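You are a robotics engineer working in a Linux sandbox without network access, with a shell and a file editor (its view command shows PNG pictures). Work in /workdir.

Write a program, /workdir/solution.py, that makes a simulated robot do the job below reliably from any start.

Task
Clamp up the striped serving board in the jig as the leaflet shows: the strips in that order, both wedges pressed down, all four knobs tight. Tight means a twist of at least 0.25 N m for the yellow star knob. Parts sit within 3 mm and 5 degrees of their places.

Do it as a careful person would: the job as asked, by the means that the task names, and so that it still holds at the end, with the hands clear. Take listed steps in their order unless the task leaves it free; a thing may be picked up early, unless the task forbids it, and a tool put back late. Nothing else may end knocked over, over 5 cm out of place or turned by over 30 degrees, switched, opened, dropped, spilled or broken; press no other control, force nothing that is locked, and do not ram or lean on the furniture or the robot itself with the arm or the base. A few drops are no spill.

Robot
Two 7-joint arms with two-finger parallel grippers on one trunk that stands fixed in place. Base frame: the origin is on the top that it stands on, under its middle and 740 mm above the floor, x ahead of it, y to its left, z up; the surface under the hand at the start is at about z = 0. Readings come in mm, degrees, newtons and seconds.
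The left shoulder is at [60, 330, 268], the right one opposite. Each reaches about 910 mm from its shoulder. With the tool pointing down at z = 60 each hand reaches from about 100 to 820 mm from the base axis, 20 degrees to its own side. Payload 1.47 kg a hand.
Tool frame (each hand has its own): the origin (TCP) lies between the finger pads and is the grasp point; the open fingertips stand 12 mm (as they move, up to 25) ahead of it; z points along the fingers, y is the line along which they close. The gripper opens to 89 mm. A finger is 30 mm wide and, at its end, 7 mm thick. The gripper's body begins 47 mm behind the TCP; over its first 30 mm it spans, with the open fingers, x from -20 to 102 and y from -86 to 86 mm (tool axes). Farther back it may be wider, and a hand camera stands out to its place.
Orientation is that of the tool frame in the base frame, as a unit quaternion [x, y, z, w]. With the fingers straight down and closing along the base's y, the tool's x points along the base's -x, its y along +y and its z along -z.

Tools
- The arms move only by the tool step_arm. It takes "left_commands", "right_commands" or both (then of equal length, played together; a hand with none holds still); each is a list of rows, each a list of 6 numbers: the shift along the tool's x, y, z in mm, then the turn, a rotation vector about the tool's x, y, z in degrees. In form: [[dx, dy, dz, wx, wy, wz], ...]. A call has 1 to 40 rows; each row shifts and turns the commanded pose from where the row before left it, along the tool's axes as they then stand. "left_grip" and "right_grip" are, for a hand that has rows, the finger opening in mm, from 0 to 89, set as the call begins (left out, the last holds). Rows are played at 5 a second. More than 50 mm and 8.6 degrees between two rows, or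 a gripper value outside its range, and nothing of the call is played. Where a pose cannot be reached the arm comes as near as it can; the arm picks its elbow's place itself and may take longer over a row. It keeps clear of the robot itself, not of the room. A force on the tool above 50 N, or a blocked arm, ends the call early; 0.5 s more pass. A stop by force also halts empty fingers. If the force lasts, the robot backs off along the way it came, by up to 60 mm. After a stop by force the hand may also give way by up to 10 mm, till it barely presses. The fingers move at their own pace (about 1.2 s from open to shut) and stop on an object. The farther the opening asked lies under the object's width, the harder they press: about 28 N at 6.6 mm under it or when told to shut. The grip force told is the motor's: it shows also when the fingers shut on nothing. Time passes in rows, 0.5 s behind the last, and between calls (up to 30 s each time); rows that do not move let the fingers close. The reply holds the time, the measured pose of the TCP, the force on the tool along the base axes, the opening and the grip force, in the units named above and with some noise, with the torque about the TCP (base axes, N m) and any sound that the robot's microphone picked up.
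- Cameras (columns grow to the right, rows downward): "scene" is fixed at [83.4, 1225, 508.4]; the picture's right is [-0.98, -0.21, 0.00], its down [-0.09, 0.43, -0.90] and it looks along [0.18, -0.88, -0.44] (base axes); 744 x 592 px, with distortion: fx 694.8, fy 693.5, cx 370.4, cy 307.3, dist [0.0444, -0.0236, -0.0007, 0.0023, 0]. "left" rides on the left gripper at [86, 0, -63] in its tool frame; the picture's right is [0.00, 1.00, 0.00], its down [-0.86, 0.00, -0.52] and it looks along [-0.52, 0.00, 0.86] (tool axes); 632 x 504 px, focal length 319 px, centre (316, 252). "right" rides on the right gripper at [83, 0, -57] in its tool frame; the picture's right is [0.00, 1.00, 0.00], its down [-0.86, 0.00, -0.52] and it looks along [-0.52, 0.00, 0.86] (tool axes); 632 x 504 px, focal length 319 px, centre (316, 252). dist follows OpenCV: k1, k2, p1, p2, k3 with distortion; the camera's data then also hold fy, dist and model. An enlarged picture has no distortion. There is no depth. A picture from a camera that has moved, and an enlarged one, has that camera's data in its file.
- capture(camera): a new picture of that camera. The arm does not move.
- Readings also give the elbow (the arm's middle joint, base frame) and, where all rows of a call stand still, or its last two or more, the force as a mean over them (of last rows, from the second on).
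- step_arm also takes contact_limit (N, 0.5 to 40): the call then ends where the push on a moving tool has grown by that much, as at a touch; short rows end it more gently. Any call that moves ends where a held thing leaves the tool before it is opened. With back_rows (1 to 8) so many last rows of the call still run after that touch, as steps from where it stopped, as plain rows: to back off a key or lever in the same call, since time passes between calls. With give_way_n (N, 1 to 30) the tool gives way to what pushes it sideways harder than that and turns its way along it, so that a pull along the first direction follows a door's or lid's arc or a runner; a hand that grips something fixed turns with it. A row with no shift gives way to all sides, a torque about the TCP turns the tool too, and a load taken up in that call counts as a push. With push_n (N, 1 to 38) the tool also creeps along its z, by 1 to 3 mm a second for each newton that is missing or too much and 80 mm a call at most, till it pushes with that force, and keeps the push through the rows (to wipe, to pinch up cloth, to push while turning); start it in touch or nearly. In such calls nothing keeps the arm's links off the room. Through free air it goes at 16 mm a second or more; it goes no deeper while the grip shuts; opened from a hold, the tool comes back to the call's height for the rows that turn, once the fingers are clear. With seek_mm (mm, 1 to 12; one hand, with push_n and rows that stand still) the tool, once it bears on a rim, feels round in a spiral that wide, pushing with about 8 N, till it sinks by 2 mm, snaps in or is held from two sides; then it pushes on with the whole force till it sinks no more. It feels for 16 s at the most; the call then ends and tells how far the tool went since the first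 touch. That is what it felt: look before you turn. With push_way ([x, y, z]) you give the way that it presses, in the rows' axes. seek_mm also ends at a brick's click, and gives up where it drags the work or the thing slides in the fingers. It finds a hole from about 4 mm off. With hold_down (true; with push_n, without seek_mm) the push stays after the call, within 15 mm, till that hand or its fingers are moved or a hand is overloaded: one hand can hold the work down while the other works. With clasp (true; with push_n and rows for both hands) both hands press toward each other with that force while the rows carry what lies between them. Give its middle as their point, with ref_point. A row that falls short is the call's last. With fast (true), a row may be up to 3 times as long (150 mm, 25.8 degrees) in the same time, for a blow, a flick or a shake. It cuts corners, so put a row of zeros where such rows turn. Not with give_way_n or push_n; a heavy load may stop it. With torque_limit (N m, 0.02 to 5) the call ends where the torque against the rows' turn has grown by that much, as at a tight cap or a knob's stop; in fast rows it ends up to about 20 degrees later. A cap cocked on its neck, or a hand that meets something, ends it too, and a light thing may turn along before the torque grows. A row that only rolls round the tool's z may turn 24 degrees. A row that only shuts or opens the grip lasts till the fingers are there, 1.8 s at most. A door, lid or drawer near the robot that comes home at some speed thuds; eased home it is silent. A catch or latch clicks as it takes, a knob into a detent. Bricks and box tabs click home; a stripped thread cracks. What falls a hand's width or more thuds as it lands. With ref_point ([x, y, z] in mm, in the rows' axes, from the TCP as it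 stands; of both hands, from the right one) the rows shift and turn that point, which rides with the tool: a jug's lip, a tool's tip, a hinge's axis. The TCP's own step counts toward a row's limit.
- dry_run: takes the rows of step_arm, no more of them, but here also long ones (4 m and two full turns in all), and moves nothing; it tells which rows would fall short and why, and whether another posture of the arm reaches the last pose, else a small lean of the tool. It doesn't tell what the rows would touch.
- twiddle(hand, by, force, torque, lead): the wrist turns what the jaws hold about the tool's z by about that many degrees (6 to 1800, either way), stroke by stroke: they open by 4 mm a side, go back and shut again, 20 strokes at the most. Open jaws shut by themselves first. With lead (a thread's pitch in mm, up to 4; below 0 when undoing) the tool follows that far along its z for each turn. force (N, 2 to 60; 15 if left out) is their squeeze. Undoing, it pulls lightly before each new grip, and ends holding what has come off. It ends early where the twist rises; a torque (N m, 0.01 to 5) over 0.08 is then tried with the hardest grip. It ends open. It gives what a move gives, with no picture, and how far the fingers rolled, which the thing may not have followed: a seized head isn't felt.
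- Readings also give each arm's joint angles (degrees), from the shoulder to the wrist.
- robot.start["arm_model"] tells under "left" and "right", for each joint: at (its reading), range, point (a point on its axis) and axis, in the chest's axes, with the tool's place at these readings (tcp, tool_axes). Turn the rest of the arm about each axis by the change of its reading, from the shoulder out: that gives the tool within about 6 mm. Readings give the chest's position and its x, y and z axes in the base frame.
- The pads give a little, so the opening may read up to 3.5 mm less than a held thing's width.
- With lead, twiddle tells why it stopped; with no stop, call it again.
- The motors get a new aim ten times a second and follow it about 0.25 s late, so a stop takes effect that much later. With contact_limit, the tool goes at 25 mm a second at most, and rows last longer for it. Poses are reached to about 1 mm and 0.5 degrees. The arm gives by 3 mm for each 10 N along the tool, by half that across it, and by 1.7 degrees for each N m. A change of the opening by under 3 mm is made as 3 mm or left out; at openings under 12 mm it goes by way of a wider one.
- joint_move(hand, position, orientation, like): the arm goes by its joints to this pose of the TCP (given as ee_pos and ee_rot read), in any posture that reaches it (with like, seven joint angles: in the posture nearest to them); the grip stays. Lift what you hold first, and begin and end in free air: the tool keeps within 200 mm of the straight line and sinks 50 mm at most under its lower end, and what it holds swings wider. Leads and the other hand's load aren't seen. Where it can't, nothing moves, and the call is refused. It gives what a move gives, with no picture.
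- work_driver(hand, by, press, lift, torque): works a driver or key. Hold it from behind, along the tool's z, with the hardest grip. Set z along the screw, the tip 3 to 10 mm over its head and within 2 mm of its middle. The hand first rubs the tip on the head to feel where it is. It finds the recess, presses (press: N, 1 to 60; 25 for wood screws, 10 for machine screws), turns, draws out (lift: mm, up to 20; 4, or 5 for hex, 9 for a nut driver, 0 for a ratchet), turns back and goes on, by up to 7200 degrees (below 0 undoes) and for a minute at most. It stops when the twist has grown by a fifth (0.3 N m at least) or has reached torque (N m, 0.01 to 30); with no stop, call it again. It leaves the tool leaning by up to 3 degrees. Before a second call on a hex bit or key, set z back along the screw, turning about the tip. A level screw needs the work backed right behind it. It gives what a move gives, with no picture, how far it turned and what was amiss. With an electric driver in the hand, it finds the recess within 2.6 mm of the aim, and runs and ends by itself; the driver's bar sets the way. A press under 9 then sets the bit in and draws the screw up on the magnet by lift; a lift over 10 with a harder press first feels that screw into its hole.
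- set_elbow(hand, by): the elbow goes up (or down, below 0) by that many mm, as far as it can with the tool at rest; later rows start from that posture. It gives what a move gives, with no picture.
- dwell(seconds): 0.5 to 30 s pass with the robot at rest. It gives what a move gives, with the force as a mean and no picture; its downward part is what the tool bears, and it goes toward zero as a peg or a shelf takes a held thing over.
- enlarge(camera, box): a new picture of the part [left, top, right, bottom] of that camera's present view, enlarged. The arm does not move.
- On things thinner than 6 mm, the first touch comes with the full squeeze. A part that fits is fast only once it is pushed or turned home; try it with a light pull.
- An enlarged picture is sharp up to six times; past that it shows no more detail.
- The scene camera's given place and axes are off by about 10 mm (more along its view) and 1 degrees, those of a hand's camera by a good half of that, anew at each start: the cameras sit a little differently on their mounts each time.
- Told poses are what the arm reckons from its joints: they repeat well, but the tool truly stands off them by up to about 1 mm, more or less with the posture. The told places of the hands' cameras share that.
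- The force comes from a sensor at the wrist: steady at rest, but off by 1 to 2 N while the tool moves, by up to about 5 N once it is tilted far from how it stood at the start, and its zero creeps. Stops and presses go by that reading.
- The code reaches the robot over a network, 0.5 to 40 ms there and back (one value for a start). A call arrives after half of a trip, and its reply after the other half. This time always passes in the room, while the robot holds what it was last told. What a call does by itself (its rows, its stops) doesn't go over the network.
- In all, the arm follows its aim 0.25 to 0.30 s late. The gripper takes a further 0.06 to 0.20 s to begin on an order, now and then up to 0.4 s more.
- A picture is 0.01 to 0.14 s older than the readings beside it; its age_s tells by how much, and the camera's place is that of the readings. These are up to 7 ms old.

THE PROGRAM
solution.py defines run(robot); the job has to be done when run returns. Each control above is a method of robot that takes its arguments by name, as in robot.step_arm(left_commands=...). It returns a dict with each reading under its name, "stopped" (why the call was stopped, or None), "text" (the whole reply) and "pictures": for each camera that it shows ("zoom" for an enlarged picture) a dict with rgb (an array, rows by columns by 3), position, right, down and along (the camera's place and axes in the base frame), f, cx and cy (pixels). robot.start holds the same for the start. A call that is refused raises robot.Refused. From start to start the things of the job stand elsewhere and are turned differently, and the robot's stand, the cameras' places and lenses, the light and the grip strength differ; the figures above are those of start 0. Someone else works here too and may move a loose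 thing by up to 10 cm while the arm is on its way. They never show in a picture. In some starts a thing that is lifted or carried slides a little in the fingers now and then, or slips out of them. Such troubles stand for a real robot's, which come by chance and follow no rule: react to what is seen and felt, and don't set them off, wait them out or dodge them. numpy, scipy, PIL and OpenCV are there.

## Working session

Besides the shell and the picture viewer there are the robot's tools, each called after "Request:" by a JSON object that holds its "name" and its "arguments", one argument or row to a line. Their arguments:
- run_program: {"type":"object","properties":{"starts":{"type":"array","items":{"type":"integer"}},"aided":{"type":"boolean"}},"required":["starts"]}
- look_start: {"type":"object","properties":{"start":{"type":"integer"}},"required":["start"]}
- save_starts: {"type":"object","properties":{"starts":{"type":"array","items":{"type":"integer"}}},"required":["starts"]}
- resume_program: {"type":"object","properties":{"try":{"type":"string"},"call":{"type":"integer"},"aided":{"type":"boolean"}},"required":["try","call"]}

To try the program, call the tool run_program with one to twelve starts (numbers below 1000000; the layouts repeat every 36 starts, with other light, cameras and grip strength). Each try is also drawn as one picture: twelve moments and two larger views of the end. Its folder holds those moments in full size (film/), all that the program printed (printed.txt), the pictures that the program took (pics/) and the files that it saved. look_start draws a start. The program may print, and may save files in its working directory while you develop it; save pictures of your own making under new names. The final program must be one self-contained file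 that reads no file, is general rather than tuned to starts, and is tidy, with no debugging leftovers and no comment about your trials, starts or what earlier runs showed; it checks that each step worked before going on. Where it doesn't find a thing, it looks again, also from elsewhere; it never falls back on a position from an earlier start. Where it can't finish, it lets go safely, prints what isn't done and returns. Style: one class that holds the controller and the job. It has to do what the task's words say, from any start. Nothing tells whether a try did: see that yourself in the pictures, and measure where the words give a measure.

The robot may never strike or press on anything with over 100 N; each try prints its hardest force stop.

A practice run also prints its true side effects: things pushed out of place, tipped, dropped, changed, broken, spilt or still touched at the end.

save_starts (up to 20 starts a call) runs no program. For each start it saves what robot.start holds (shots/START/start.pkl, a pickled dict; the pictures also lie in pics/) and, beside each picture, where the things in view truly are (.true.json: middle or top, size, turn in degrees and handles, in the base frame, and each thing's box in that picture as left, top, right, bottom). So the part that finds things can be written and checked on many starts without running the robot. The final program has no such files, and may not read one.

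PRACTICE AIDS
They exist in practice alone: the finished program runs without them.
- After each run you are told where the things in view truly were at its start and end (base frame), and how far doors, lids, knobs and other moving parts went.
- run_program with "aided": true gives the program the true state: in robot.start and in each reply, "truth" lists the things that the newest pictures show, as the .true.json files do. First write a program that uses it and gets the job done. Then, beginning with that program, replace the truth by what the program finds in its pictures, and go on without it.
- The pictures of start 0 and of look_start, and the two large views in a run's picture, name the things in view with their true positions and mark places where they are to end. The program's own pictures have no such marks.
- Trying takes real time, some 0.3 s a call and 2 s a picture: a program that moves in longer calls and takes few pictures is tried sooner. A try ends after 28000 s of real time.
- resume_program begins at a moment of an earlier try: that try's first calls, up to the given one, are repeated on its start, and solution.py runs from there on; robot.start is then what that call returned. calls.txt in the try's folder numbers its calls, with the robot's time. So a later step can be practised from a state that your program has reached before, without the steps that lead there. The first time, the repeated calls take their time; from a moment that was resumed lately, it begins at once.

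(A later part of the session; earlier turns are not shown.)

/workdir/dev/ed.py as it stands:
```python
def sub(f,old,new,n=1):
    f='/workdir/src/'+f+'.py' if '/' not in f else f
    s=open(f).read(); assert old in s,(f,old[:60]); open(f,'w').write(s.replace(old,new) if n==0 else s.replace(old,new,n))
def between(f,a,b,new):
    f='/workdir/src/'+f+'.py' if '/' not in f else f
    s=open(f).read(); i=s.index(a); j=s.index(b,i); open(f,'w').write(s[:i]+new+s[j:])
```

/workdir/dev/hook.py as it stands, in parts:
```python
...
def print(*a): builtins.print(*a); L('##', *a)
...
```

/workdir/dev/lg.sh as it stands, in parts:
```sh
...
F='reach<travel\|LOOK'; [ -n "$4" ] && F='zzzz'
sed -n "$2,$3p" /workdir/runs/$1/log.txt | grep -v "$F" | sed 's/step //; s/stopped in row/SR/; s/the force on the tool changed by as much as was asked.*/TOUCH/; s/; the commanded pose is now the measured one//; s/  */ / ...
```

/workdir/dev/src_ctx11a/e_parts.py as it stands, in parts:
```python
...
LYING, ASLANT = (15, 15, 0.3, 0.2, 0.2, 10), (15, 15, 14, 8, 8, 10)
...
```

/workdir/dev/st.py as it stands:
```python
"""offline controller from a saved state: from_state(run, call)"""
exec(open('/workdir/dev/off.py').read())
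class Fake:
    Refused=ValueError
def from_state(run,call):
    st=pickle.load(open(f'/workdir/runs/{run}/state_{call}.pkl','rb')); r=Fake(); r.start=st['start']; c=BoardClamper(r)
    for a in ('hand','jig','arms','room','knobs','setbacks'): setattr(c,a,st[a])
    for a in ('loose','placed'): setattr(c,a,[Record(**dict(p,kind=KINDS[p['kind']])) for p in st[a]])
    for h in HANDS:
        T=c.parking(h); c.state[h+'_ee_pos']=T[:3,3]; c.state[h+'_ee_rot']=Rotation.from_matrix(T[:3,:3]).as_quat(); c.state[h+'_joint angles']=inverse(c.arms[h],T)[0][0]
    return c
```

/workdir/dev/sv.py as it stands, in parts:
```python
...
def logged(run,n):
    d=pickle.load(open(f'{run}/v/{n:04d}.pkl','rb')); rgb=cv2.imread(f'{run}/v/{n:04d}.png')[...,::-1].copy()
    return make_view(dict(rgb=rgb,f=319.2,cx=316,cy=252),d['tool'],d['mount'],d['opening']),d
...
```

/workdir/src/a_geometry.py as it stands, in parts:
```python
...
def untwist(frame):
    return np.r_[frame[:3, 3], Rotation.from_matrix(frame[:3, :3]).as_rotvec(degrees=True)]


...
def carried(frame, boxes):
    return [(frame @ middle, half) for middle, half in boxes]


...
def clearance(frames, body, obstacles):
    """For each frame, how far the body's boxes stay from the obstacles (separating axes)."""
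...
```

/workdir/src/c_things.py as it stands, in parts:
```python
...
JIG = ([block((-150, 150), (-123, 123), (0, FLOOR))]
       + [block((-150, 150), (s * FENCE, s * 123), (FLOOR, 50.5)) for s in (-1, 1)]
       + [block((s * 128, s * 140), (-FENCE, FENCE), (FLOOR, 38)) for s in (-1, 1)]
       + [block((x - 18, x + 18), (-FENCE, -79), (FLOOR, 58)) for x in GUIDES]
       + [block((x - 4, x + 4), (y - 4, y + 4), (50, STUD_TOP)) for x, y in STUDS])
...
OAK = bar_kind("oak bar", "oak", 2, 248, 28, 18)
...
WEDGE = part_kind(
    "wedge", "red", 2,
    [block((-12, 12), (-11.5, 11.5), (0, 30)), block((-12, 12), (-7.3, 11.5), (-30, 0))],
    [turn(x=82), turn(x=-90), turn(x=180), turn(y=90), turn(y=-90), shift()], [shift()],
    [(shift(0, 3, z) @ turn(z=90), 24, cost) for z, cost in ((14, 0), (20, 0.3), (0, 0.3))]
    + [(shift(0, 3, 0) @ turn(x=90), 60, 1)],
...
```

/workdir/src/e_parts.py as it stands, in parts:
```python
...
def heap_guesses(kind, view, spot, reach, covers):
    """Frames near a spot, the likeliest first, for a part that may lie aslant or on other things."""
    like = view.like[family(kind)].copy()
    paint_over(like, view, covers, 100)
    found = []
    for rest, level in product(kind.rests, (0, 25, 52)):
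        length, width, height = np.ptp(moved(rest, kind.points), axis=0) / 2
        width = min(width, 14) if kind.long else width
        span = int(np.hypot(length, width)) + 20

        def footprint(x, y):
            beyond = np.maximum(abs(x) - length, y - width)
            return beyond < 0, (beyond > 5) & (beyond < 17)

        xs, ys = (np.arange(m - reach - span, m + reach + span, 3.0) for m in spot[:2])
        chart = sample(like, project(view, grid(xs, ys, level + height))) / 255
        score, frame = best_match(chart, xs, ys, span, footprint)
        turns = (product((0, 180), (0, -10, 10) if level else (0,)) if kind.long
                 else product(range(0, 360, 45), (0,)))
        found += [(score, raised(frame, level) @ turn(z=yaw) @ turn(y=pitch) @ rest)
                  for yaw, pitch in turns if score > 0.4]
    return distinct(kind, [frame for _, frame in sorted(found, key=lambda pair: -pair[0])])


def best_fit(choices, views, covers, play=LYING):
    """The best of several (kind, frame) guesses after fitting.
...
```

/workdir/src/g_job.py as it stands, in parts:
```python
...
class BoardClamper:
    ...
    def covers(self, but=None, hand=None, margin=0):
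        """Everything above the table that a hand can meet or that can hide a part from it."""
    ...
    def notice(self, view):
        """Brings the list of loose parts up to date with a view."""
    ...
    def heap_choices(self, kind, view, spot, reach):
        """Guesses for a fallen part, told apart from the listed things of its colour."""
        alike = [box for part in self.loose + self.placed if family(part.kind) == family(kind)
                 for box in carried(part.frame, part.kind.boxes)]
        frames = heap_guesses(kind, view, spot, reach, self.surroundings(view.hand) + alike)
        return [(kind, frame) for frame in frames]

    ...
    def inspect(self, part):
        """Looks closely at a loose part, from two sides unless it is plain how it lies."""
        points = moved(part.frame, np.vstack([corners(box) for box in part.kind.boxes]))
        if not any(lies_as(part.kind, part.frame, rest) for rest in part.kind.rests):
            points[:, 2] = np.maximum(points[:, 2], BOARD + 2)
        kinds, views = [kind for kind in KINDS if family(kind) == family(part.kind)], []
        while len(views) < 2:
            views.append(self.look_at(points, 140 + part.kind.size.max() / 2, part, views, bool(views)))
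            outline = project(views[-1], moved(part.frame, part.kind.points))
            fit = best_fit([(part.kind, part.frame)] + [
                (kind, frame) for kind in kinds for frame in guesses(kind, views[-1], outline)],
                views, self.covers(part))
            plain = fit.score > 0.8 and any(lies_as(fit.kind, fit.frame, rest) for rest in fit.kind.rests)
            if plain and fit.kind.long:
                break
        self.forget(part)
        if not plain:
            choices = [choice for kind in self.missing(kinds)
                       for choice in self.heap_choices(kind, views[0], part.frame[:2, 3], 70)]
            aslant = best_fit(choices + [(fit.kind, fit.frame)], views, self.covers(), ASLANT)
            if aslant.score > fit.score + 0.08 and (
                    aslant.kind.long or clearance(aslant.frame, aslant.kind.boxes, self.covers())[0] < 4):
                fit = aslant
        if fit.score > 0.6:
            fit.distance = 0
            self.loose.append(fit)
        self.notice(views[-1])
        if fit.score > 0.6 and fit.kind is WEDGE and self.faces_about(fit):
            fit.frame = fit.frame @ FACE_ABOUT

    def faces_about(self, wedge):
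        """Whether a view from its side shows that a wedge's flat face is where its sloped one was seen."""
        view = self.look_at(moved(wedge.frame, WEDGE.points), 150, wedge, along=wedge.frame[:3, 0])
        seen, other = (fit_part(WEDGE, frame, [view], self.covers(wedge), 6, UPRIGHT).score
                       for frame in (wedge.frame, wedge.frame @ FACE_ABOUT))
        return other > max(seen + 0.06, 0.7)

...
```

View /tmp/a.jpg

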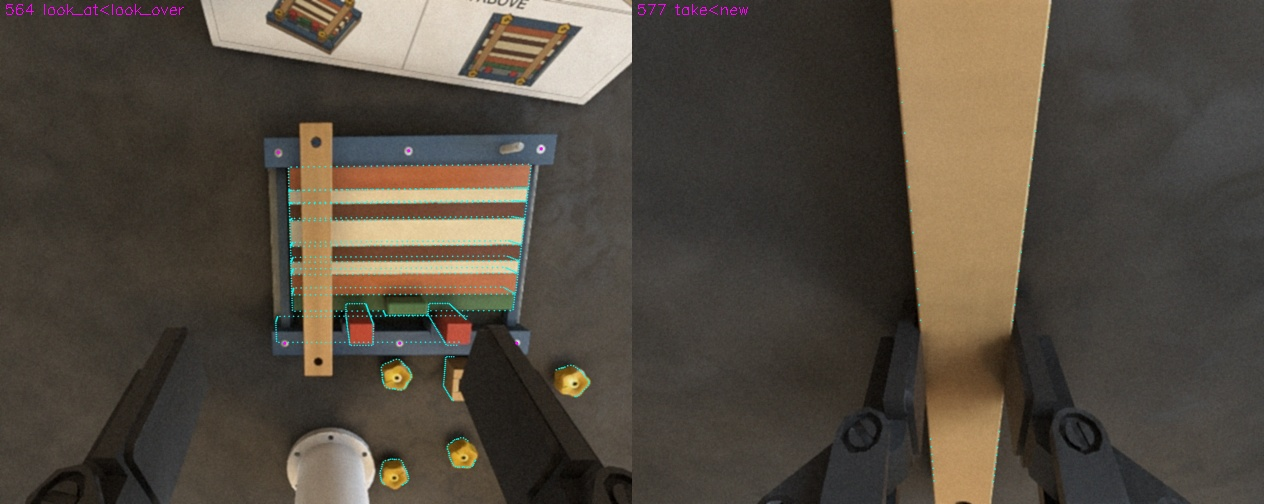

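```bash
cd /workdir; grep -n "inspect [a-zS]\|survey (\|^## \|plan ('oak" runs/038_start21/log.txt | awk -F: '$1<1470' | sed 's/array//g' | grep -o "^[0-9]*:.\{0,22\}\|oak ([-0-9,]*)" | tr '\n' ' ' | sed 's/ \([0-9]*:\)/\n\1/g' | cut -c1-150
```

```text
86:   inspect cher(394,51 oak (383,-100,9) oak (408,-277,9)
97:   inspect cher(394,51 oak (383,-100,9) oak (408,-277,9) oak (278,276,9)
107:   survey ('cher(394,5 oak (383,-100,9) oak (408,-277,9) oak (278,276,9)
112:   inspect waln(461,73 oak (383,-100,9) oak (408,-277,9) oak (278,276,9)
159:   inspect waln(461,73 oak (383,-100,9) oak (408,-277,9) oak (278,276,9)
207:   inspect narr(150,50 oak (383,-100,9) oak (408,-277,9) oak (278,276,9)
224:## Laying strip
3: the
233:   inspect narr(150,50 oak (383,-100,9) oak (408,-277,9) oak (278,276,9)
305:   inspect narr(150,50 oak (383,-100,9) oak (408,-277,9) oak (278,276,9)
352:   inspect narr(150,50 oak (383,-100,9) oak (408,-277,9) oak (278,276,9)
400:   inspect wedg(143,25 oak (383,-100,9) oak (408,-277,9) oak (278,276,9)
467:   inspect wedg(143,25 oak (383,-100,9) oak (408,-277,9) oak (278,276,9)
515:   inspect wedg(143,25 oak (382,-101,9) oak (408,-277,9) oak (278,276,9)
558:   inspect knob(94,148 oak (382,-101,9) oak (408,-277,9) oak (278,276,9)
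577:## Setting a wedge: IN
588:   inspect knob(94,148 oak (382,-101,9) oak (408,-277,9) oak (278,276,9)
596:## Setting a wedge: th
607:   inspect knob(94,148 oak (382,-101,9) oak (408,-277,9) oak (278,276,9)
652:   inspect knob(94,148 oak (382,-101,9) oak (408,-277,9) oak (278,276,9)
696:   inspect knob(94,148 oak (382,-101,9) oak (408,-277,9) oak (278,276,9)
743:   plan ('oak bar', ([
748:   inspect knob(94,148 oak (407,-276,9) oak (278,276,9) oak (381,-101,9)
749:   plan ('oak bar', ([
767:## Laying an oak bar: 
773:   plan ('oak bar', ([
779:   inspect knob(94,148 oak (278,276,9) oak (408,-276,9)
780:   plan ('oak bar', ([
897:## Laying an oak bar: 
911:   plan ('oak bar', ([
915:   inspect knob(94,148 oak (278,276,9) oak (399,-21,9)
916:   plan ('oak bar', ([
933:## Laying an oak bar: 
939:   plan ('oak bar', ([
942:   inspect knob(94,148 oak (278,276,9) oak (409,-26,9)
943:   plan ('oak bar', ([
1055:## Laying an oak bar: 
1069:   plan ('oak bar', ([
1072:   inspect knob(94,148 oak (278,276,9) oak (399,-18,9)
1073:   plan ('oak bar', ([
1189:## Laying an oak bar: 
1204:   plan ('oak bar', ([
1212:   inspect knob(94,148 oak (278,276,9) oak (399,-20,9)
1213:   plan ('oak bar', ([
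1324:## Laying an oak bar: 
1359:   inspect knob(94,148 oak (278,276,9)
1372:   plan ('oak bar', ([
1373:## Laying an oak bar: 
1387:   plan ('oak bar', ([
1393:   inspect knob(94,148 oak (278,276,9) oak (400,-19,26)
1394:   plan ('oak bar', ([
1411:## Laying an oak bar: 
1421:   inspect knob(94,148 oak (278,276,9) oak (404,-23,28) oak (409,-20,9)
1422:   plan ('oak bar', ([
1464:   plan ('oak bar', ([
1468:   inspect knob(94,148 oak (278,276,9) oak (409,-19,9)
1469:   plan ('oak bar', ([ 
```

```bash
cd /workdir; python3 - <<'E'
exec(open('dev/ed.py').read())
sub('e_parts','product(kind.rests, (0, 25, 52))','product(kind.rests, (0, 25, 52, 75))')
sub('g_job','''        if fit.score > 0.6:
            fit.distance = 0
            self.loose.append(fit)
        self.notice(views[-1])
        if fit.score > 0.6 and fit.kind is WEDGE and self.faces_about(fit):
''','''        found = fit.score > 0.6 and clearance(fit.frame, fit.kind.boxes, carried(self.jig, JIG[:1]))[0] > -8
        if found:
            fit.distance = 0
            self.loose.append(fit)
        self.notice(views[-1])
        if found and fit.kind is WEDGE and self.faces_about(fit):
''')
E
cat > /tmp/t2.py <<'E'
exec(open('/workdir/dev/st.py').read())
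exec(open('/workdir/dev/sv.py').read().split("\n",2)[2].split("if __name__")[0])
run='038_start21'; c=from_state(run,543); c.loose=[p for p in c.loose if p.kind is not OAK]; c.hand='left'
V=[]
for n in (564,675,815,585):
    v,d=logged('/workdir/runs/'+run,n); v.hand='left'; V.append(v); print(n,v.camera[:3,3],[t['centre'] for t in d['truth'] if 'oak' in t['name']])
t=time.time(); ch=c.heap_choices(OAK,V[0],(430,346),200); print(time.time()-t,[f[:3,3] for _,f in ch[:3]])
for vs in (V[:1],[V[0],V[3]]):
    ch=c.heap_choices(OAK,vs[0],(390,346),70); t=time.time(); f=best_fit(ch,vs,c.covers(),ASLANT); print(len(ch),time.time()-t,f.score,untwist(f.frame))
E
python3 /tmp/t2.py
```

```text
564 [460.19 339.91 396.33] [[391.0, 345.0, 88.0], [408.0, -276.0, 9.0]]
675 [414.57 345.03 396.07] [[391.0, 345.0, 88.0], [399.0, -21.0, 9.0]]
815 [380.6  227.39 333.98] [[393.0, 347.0, 88.0], [379.0, 241.0, 245.0]]
585 [382.64 225.51 334.13] [[391.0, 345.0, 88.0], [380.0, 280.0, 227.0]]
0.3215312957763672 [array([389., 347.,  84.]), array([387.44, 347.  ,  83.86]), array([390.56, 347.  ,  83.86])]
19 0.5405673980712891 0.8059923400720466 [390.6  344.98  88.16   0.5   -0.53  -0.07]
19 1.0394353866577148 0.7651187852896353 [390.37 344.63  88.53  -4.5   -0.1   -0.02]
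```

```bash
cd /workdir; grep -n -B4 -A5 "above 50\|over 50\|50 N" runs/038_start27/log.txt runs/038_start15/log.txt runs/038_start21/log.txt runs/038_start34/log.txt | grep -v "LOOK\|swing" | sed 's/runs.038_start//; s/log.txt//; s/step //; s/stopped in row/SR/; s/the force on the tool changed by as much as was asked.*/TOUCH/; s/  */ /g; s/, /,/g; s/q \[[^]]*\]//' | cut -c1-260 | head -50; tail -n 3 runs/038_start27/printed.txt
```

```text
27/-950-701 1244/1292 r reach<travel<start_knob 3 p [331.1,132.8,121.3] F [-0.2,-0.5,-0.6] T0.08,0.00,0.03 o 36.4  
27/-951-702 1245/1293 r feel<start_knob 3 {'contact_limit': 4} p [331.3,132.7,115.1] F [-0.3,-0.8,-0.6] T0.12,-0.02,0.00 o 36.4  
27/-952-703 1248/1299 r feel<start_knob 17 {'contact_limit': 4} p [331.6,133.3,111.0] F [-0.1,-0.6,0.4] T0.10,-0.02,0.02 o 36.4  SR 8 (right hand): TOUCH
27/-953- feel 11.4
27/:954:704 1250/1310 r roll<start_knob 14 {'push_n': 5} p [329.1,129.3,108.8] F [-0.9,-2.4,0.2] T0.07,-0.09,0.02 o 35.9  SR 8 (right hand): the force on the tool passed its limit at 50 N (the readings are from after the 
27/-955-705 1251/1316 r start_knob 8 {'contact_limit': 4} p [329.5,129.5,109.3] F [-0.3,-1.0,-0.4] T0.12,0.00,0.00 o 35.9  SR 4 (right hand): TOUCH
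27/-956-706 1252/1318 r grip<start_knob 1 {'right_grip': 45.5} p [329.6,129.6,109.8] F [-0.2,-0.8,-0.2] T0.13,0.00,0.00 o 46.0  
27/-957-==== Running a knob down ((-96,108),) call 706
27/-958-707 1254/1319 r roll<round_knob<run_down 6 p [329.5,129.7,109.5] F [-0.4,-1.1,0.0] T0.18,-0.05,0.02 o 46.0  
27/-959-708 1255/1319 r reach<round_knob<run_down 2 p [330.9,132.5,112.0] F [-0.2,-1.1,-0.1] T0.16,-0.02,0.01 o 46.0  
--
15/-1291-965 1706/1971 r reach<travel<start_knob 3 p [494.4,-344.6,121.1] F [-0.1,-1.2,-2.8] T0.18,-0.02,0.00 o 35.7  
15/-1292-966 1708/1973 r feel<start_knob 3 {'contact_limit': 4} p [494.8,-344.5,115.6] F [0.0,-1.8,-2.5] T0.27,0.00,-0.02 o 35.7  
15/:1293:967 1709/1977 r feel<start_knob 18 {'contact_limit': 4} p [495.4,-342.8,110.7] F [1.5,-0.3,-2.1] T0.35,-0.03,-0.02 o 36.3  SR 7 (right hand): the force on the tool passed its limit at 50 N (the readings are from after the 
15/-1294- feel 11.5
15/-1295-968 1713/1991 r roll<start_knob 14 {'push_n': 5} p [495.0,-344.9,107.3] F [-2.9,-2.3,3.8] T0.26,-0.02,0.03 o 35.7  
15/-1296-969 1714/1995 r start_knob 8 {'contact_limit': 4} p [495.0,-344.9,107.3] F [-0.3,-0.8,-2.2] T0.27,-0.11,-0.05 o 35.7  SR 2 (right hand): TOUCH
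15/-1297-970 1715/1996 r grip<start_knob 1 {'right_grip': 45.5} p [495.7,-344.3,107.4] F [-0.3,-1.7,-2.6] T0.26,-0.05,-0.01 o 46.0  
15/-1298-==== Running a knob down ((96,108),) call 970
--
21/-1769- track_jig (True,array([ 1. ,2.2,-0.3]))
21/-1771-1356 2160/2584 r reach<travel<start_knob 3 p [280.1,154.4,120.6] F [0.0,0.4,-1.4] T-0.03,-0.01,0.02 o 35.5  
21/-1772-1357 2161/2585 r feel<start_knob 3 {'contact_limit': 4} p [280.3,154.2,113.2] F [0.1,0.3,-1.3] T-0.03,-0.01,0.02 o 35.5  
21/:1773:1358 2163/2588 r feel<start_knob 17 {'contact_limit': 4} p [279.6,152.8,108.4] F [-1.8,-1.4,0.1] T-0.14,-0.03,0.01 o 35.5  SR 7 (right hand): the force on the tool passed its limit at 50 N (the readings are from after the 
21/-1774- feel 11.0
21/-1775-1359 2166/2600 r roll<start_knob 12 {'push_n': 5} p [279.6,152.5,107.1] F [-2.1,-3.6,4.4] T0.06,0.09,0.06 o 35.5  
21/-1776-1360 2168/2602 r start_knob 8 {'contact_limit': 4} p [279.6,152.5,107.1] F [-0.4,0.2,-1.1] T-0.05,-0.01,0.03 o 35.5  SR 3 (right hand): TOUCH
21/-1777-1361 2169/2604 r grip<start_knob 1 {'right_grip': 45.5} p [279.6,152.5,107.1] F [0.0,0.5,-1.2] T-0.04,-0.02,0.02 o 46.1  
21/-1778-==== Running a knob down ((96,-108),1400) call 1361
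--
34/-886- track_jig (True,array([ 2.6,-1.5,0.7]))
34/-888-642 1190/1180 l reach<travel<start_knob 3 p [536.4,401.8,120.2] F [0.4,0.3,0.6] T-0.06,0.11,0.02 o 35.9  
34/-889-643 1191/1181 l feel<start_knob 3 {'contact_limit': 4} p [536.6,401.8,113.6] F [0.7,0.0,0.8] T-0.02,0.15,0.02 o 35.9  
34/:890:644 1193/1185 l feel<start_knob 17 {'contact_limit': 4} p [539.6,402.7,110.7] F [0.5,0.1,0.8] T-0.04,0.13,0.02 o 35.6  SR 6 (left hand): the force on the tool passed its limit at 50 N (the readings are from after the 
34/-891- feel 12.6
34/-892-645 1196/1196 l roll<start_knob 12 {'push_n': 5} p [540.3,402.4,109.2] F [0.7,-1.5,4.9] T-0.06,0.16,0.03 o 35.6  
34/-893-646 1198/1200 l start_knob 8 {'contact_limit': 4} p [539.3,402.8,115.4] F [0.1,0.1,0.7] T-0.04,0.07,0.01 o 35.6  
34/-894-647 1200/1201 l reach<travel<hover<start_knob 4 p [539.7,403.1,175.5] F [0.5,0.0,0.5] T-0.05,0.13,0.01 o 35.6  
Laying strip 5: INJECTED drop.
Starting a knob: INJECTED drop.
Starting a knob: INJECTED drop.
```

```bash
cd /workdir; grep -h "passed its limit" runs/0[23]*_start*/log.txt | sed 's/.*\(passed its limit at [0-9]* N\).*/\1/' | sort | uniq -c; grep -h "passed its limit" runs/0[23]*_start*/log.txt | awk '{print $5}' | sort | uniq -c; sed -n 886,935p runs/038_start34/log.txt | grep -v "swing" | sed 's/step //; s/stopped in row/SR/; s/the force on the tool changed by as much as was asked.*/TOUCH/; s/  */ /g; s/, /,/g; s/q \[[^]]*\]//' | cut -c1-170 | head -30; grep -n "passed its limit" runs/038_start34/calls.txt | head
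```

```text
      8 passed its limit at 50 N
      1 passed its limit at 56 N
      1 passed its limit at 66 N
      1 passed its limit at 67 N
      2 passed its limit at 70 N
      3 passed its limit at 71 N
      2 passed its limit at 72 N
      2 passed its limit at 73 N
      1 passed its limit at 74 N
      1 passed its limit at 75 N
      1 passed its limit at 77 N
      1 passed its limit at 79 N
      1 passed its limit at 80 N
      1 passed its limit at 84 N
      6 feel<start_knob
     18 reach<travel
      2 roll<start_knob
 track_jig (True,array([ 2.6,-1.5,0.7]))
642 1190/1180 l reach<travel<start_knob 3 p [536.4,401.8,120.2] F [0.4,0.3,0.6] T-0.06,0.11,0.02 o 35.9  
643 1191/1181 l feel<start_knob 3 {'contact_limit': 4} p [536.6,401.8,113.6] F [0.7,0.0,0.8] T-0.02,0.15,0.02 o 35.9  
644 1193/1185 l feel<start_knob 17 {'contact_limit': 4} p [539.6,402.7,110.7] F [0.5,0.1,0.8] T-0.04,0.13,0.02 o 35.6  SR 6 (left hand): the force on the tool passed its 
 feel 12.6
645 1196/1196 l roll<start_knob 12 {'push_n': 5} p [540.3,402.4,109.2] F [0.7,-1.5,4.9] T-0.06,0.16,0.03 o 35.6  
646 1198/1200 l start_knob 8 {'contact_limit': 4} p [539.3,402.8,115.4] F [0.1,0.1,0.7] T-0.04,0.07,0.01 o 35.6  
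647 1200/1201 l reach<travel<hover<start_knob 4 p [539.7,403.1,175.5] F [0.5,0.0,0.5] T-0.05,0.13,0.01 o 35.6  
648 LOOK hover start_knob
 track_jig (True,array([0.9,0.4,0.8]))
650 1208/1211 l reach<travel<start_knob 3 p [534.5,400.9,120.1] F [0.3,0.4,0.9] T-0.08,0.08,0.02 o 35.6  
651 1209/1212 l feel<start_knob 3 {'contact_limit': 4} p [533.5,400.3,114.5] F [0.3,0.1,0.7] T-0.05,0.09,0.02 o 35.6  
652 1211/1217 l feel<start_knob 18 {'contact_limit': 4} p [534.1,400.9,109.1] F [0.2,0.0,1.3] T-0.03,0.07,0.02 o 35.6  SR 9 (left hand): TOUCH
 feel 11.0
653 1215/1235 l roll<start_knob 12 {'push_n': 5} p [534.4,401.8,107.7] F [-1.7,0.7,6.1] T-0.21,-0.04,0.05 o 35.6  
654 1216/1240 l start_knob 8 {'contact_limit': 4} p [534.3,401.8,107.7] F [3.3,1.5,-0.5] T-0.02,0.04,0.02 o 35.6  SR 3 (left hand): TOUCH
655 1217/1242 l grip<start_knob 1 {'left_grip': 45.5} p [533.6,401.0,107.5] F [-0.4,-0.5,0.8] T0.05,-0.01,0.03 o 45.9  
==== Running a knob down ((-96,-108),1400) call 655
656 1220/1244 l roll<round_knob<run_down 13 p [533.4,401.5,107.6] F [0.2,0.1,0.6] T-0.04,0.07,0.01 o 45.9  
657 1221/1245 l reach<round_knob<run_down 2 p [533.8,403.5,111.9] F [0.1,-0.3,0.7] T0.02,0.04,0.01 o 45.9  
658 1222/1249 l grip<run_down 1 {'left_grip': 26.0} p [533.6,402.3,111.7] F [-1.1,-2.1,1.3] T-0.09,0.07,0.00 o 35.6  
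659 1226/1266 l roll<run_down 12 {'push_n': 3,'torque_limit': 0.15} p [533.8,401.3,110.9] F [-1.1,-2.0,3.8] T-0.02,0.07,0.05 o 35.6  
660 1227/1267 l grip<run_down 1 {'left_grip': 46.0} p [533.8,402.7,109.6] F [0.2,0.3,0.8] T-0.07,0.06,0.01 o 45.9  
661 1230/1270 l roll<round_knob<run_down 13 p [533.9,403.3,109.9] F [0.1,0.2,0.5] T-0.04,0.05,0.02 o 45.9  
662 1232/1270 l reach<round_knob<run_down 2 p [532.8,401.9,110.8] F [0.4,0.1,0.8] T-0.03,0.12,0.01 o 45.9  
663 1233/1273 l grip<run_down 1 {'left_grip': 26.0} p [533.0,402.6,110.8] F [1.0,1.6,0.8] T0.01,0.07,0.02 o 35.6  
664 1236/1287 l roll<run_down 12 {'push_n': 3,'torque_limit': 0.15} p [533.5,401.1,109.8] F [-2.3,-0.6,5.5] T-0.02,0.14,0.04 o 35.6  
665 1238/1290 l grip<run_down 1 {'left_grip': 46.0} p [533.5,401.0,109.8] F [0.4,0.1,1.1] T-0.04,0.11,0.01 o 45.9  
666 1241/1292 l roll<round_knob<run_down 13 p [533.2,401.8,107.7] F [0.3,0.3,0.9] T-0.06,0.08,0.00 o 45.9  
667 1242/1293 l reach<round_knob<run_down 2 p [533.0,403.1,110.2] F [-0.1,0.2,0.6] T-0.05,0.03,0.02 o 45.9  
```

```bash
cd /workdir; grep -c "passed its limit" runs/0[23]*_start*/log.txt | grep -v ":0"; grep -H "passed its limit" runs/0[23]*_start*/log.txt | grep "reach<travel" | sed 's/runs.//; s/.log.txt//; s/step //; s/stopped in row/SR/; s/  */ /g; s/, /,/g; s/the force on the tool//' | cut -c1-200 | head -8; grep -H "passed its limit" runs/0[23]*_start*/log.txt | grep -v "reach<travel" | sed 's/runs.//; s/.log.txt//; s/step //; s/stopped in row/SR/; s/  */ /g; s/, /,/g; s/the force on the tool//; s/q \[[^]]*\]//' | cut -c1-200
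```

```text
runs/023_start21/log.txt:1
runs/023_start34/log.txt:1
runs/035_start0/log.txt:10
runs/035_start22/log.txt:8
runs/037_start22/log.txt:1
runs/037_start26/log.txt:1
runs/038_start15/log.txt:1
runs/038_start21/log.txt:1
runs/038_start27/log.txt:1
runs/038_start34/log.txt:1
035_start0:99 199/163 l reach<travel 6 p [186.4,180.6,141.6] F [-0.2,1.0,0.9] T-0.03,0.05,-0.08 o 35.5 q [ 72 31 9 126 -25 115 7] SR 4 (left hand):  passed its limit at 74 N (the readings are from aft
035_start0:132 271/234 l reach<travel 6 p [197.8,174.2,140.9] F [-0.6,0.4,2.3] T-0.12,0.06,-0.09 o 35.5 q [ 63 36 1 116 -14 119 -17] SR 4 (left hand):  passed its limit at 66 N (the readings are from 
035_start0:161 336/302 l reach<travel 6 p [196.0,177.1,146.5] F [-0.5,-0.4,2.6] T-0.25,0.05,-0.06 o 35.5 q [ 65 37 0 116 -14 121 -17] SR 4 (left hand):  passed its limit at 70 N (the readings are from
035_start0:190 408/372 l reach<travel 6 p [196.4,175.0,133.7] F [-0.5,0.8,-1.9] T0.24,0.08,-0.07 o 35.5 q [ 63 38 1 115 -13 119 -16] SR 4 (left hand):  passed its limit at 80 N (the readings are from 
035_start0:219 482/442 l reach<travel 6 p [195.8,176.2,117.1] F [1.5,-0.4,4.6] T-0.28,-0.17,0.11 o 35.5 q [ 64 42 1 114 -13 119 -16] SR 5 (left hand):  passed its limit at 56 N (the readings are from 
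035_start0:249 546/502 l reach<travel 6 p [196.7,178.0,113.6] F [-0.3,1.1,1.9] T-0.06,-0.03,-0.06 o 35.5 q [ 63 40 2 115 -14 117 -16] SR 5 (left hand):  passed its limit at 71 N (the readings are from
035_start0:279 611/565 l reach<travel 6 p [195.8,179.0,114.3] F [0.5,0.4,1.8] T-0.08,-0.07,0.02 o 35.5 q [ 63 40 2 115 -14 117 -16] SR 5 (left hand):  passed its limit at 73 N (the readings are from a
035_start0:309 677/627 l reach<travel 6 p [196.2,180.4,114.0] F [0.1,0.4,0.8] T-0.03,-0.02,-0.03 o 35.5 q [ 62 40 2 116 -14 116 -16] SR 5 (left hand):  passed its limit at 70 N (the readings are from 
023_start21:539 918/808 l roll<start_knob 14 {'push_n': 5} p [281.8,345.0,108.8] F [2.7,-2.4,-1.8] T0.03 o 35.5  SR 10 (left hand):  passed its limit at 50 N (the readings are from after the 
023_start34:638 1140/1268 l feel<start_knob 10 {'contact_limit': 4} p [345.3,411.3,107.5] F [-1.4,2.8,-0.8] T0.01 o 35.6  SR 8 (left hand):  passed its limit at 50 N (the readings are from after the 
037_start22:798 1371/1393 r feel<start_knob 13 {'contact_limit': 4} p [278.6,-47.8,110.0] F [-0.3,0.9,-0.3] T0.01,-0.03,0.01 o 35.9  SR 8 (right hand):  passed its limit at 50 N (the readings are from
037_start26:905 1709/1707 r feel<start_knob 13 {'contact_limit': 4} p [494.6,52.1,109.7] F [-0.9,-1.2,1.6] T-0.09,-0.13,0.05 o 36.0  SR 7 (right hand):  passed its limit at 50 N (the readings are from
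038_start15:967 1709/1977 r feel<start_knob 18 {'contact_limit': 4} p [495.4,-342.8,110.7] F [1.5,-0.3,-2.1] T0.35,-0.03,-0.02 o 36.3  SR 7 (right hand):  passed its limit at 50 N (the readings are fr
038_start21:1358 2163/2588 r feel<start_knob 17 {'contact_limit': 4} p [279.6,152.8,108.4] F [-1.8,-1.4,0.1] T-0.14,-0.03,0.01 o 35.5  SR 7 (right hand):  passed its limit at 50 N (the readings are fr
038_start27:704 1250/1310 r roll<start_knob 14 {'push_n': 5} p [329.1,129.3,108.8] F [-0.9,-2.4,0.2] T0.07,-0.09,0.02 o 35.9  SR 8 (right hand):  passed its limit at 50 N (the readings are from after 
038_start34:644 1193/1185 l feel<start_knob 17 {'contact_limit': 4} p [539.6,402.7,110.7] F [0.5,0.1,0.8] T-0.04,0.13,0.02 o 35.6  SR 6 (left hand):  passed its limit at 50 N (the readings are from af
```

```bash
cd /workdir; cat dev/t_rests.py; time timeout 560 python3 dev/t_rests.py KNOB 0 27 2>&1 | cut -c1-250
```

```text
"""offline: chains of relays for a kind in each of its rests: t_rests.py KIND seed n..."""
exec(open('/workdir/dev/t_plan.py').read().split("if __name__")[0])
K=globals()[sys.argv[1]]; rng=np.random.default_rng(int(sys.argv[2]))
def settle(T):
    if any(lies_as(K,T,r) and max(abs((T@tw-r)[2]).max()<.02 for tw in K.twins) for r in K.rests): return T
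    up=T[2,:3]; r,tw=max(((r,tw) for r in K.rests for tw in K.twins),key=lambda p:(p[0]@inv(p[1]))[2,:3]@up)
    R=(r@inv(tw)); R=max((turn(z=a)@R for a in range(0,360,3)),key=lambda R:(R[:3,:3]*T[:3,:3]).sum())
    return shift(*T[:2,3])@R
for n in map(int,sys.argv[3:]):
  for r in range(1,len(K.rests)):
    c=world(n); G=goals(); k=[g[0] for g in G].index(K)
    c.loose=[p for p in c.loose if p.kind is STAND or p.kind in [g[0] for g in G[k:]]]; c.placed=[Record(kind=a,frame=c.jig@e) for a,g,e in G[:k]]
    parts=[p for p in c.loose if p.kind is K]; part=parts[rng.integers(len(parts))]
    for p in parts:
        if p is not part: p.kind=Record(**vars(K))
    onb=rng.random()<.3 and not K.long
    part.frame=(c.jig@shift(*rng.uniform(-30,55,2),53) if onb else shift(*part.frame[:2,3]))@turn(z=rng.uniform(0,360))@K.rests[r]
    out=[]; t0=time.time()
    for i in range(6):
        p=c.plan(K,G[k][1])
        if np.isinf(p.cost): out.append('INF'); break
        g=p.part.kind.grasps.frame[p.grasp]; t=lambda T:np.degrees(np.arccos(np.clip(-(T@g)[2,2],-1,1)))
        c.hand=p.hand
        if not hasattr(p,'spot'): out.append('%s%.0f/%.0f'%('direct' if hasattr(p,'twin') else 'aside',p.cost,t(part.frame))); break
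        out.append('%s%.0f/%.0f-%.0f w%.0f(%.0f,%.0f up%s)'%(p.hand[0],p.cost,t(part.frame),t(p.spot),K.grasps.width[p.grasp],*p.spot[:2,3],p.spot[2,:3].round(1))); part.frame=settle(p.spot)
    print(n,'rest',r,'board' if onb else 'table',' '.join(out),'%.0fs'%(time.time()-t0),flush=True)
27 rest 1 board r36/23-17 w36(250,172 up[ 0.   1.  -0.3]) r12/30-45 w36(340,22 up[0.  0.3 1. ]) direct1/0 40s
27 rest 2 table l9/35-46 w36(340,-8 up[-0.2 -0.2  1. ]) direct1/0 20s
27 rest 3 table l47/45-30 w36(250,52 up[ 0.6 -0.8 -0.3]) r12/30-45 w36(280,-8 up[ 0.2 -0.2  1. ]) direct1/0 37s
27 rest 4 table l12/18-46 w36(310,-8 up[0.  0.3 1. ]) direct1/0 17s
27 rest 5 board direct6/50 1s
real	1m57.028s
user	1m54.454s
sys	0m4.804s
```

```bash
cd /workdir; wc -l src/*.py; cat dev/build.sh
```

```text
  126 src/a_geometry.py
  110 src/b_robot.py
  157 src/c_things.py
  210 src/d_views.py
  199 src/e_parts.py
   82 src/f_plans.py
 1001 src/g_job.py
 1885 total
#!/bin/bash
# build.sh final | build.sh [STOP [RESUME]]
cd /workdir
cat src/[a-z]_*.py > solution.py
if [ "$1" != final ]; then printf '\nINJECT = '${INJECT:-0}'\nSTOP = %s\nRESUME = "/workdir/%s"\n' "${1:-None}" "$2" >> solution.py; cat dev/hook.py >> solution.py; fi
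python3 -c "import ast;ast.parse(open('solution.py').read())"
```

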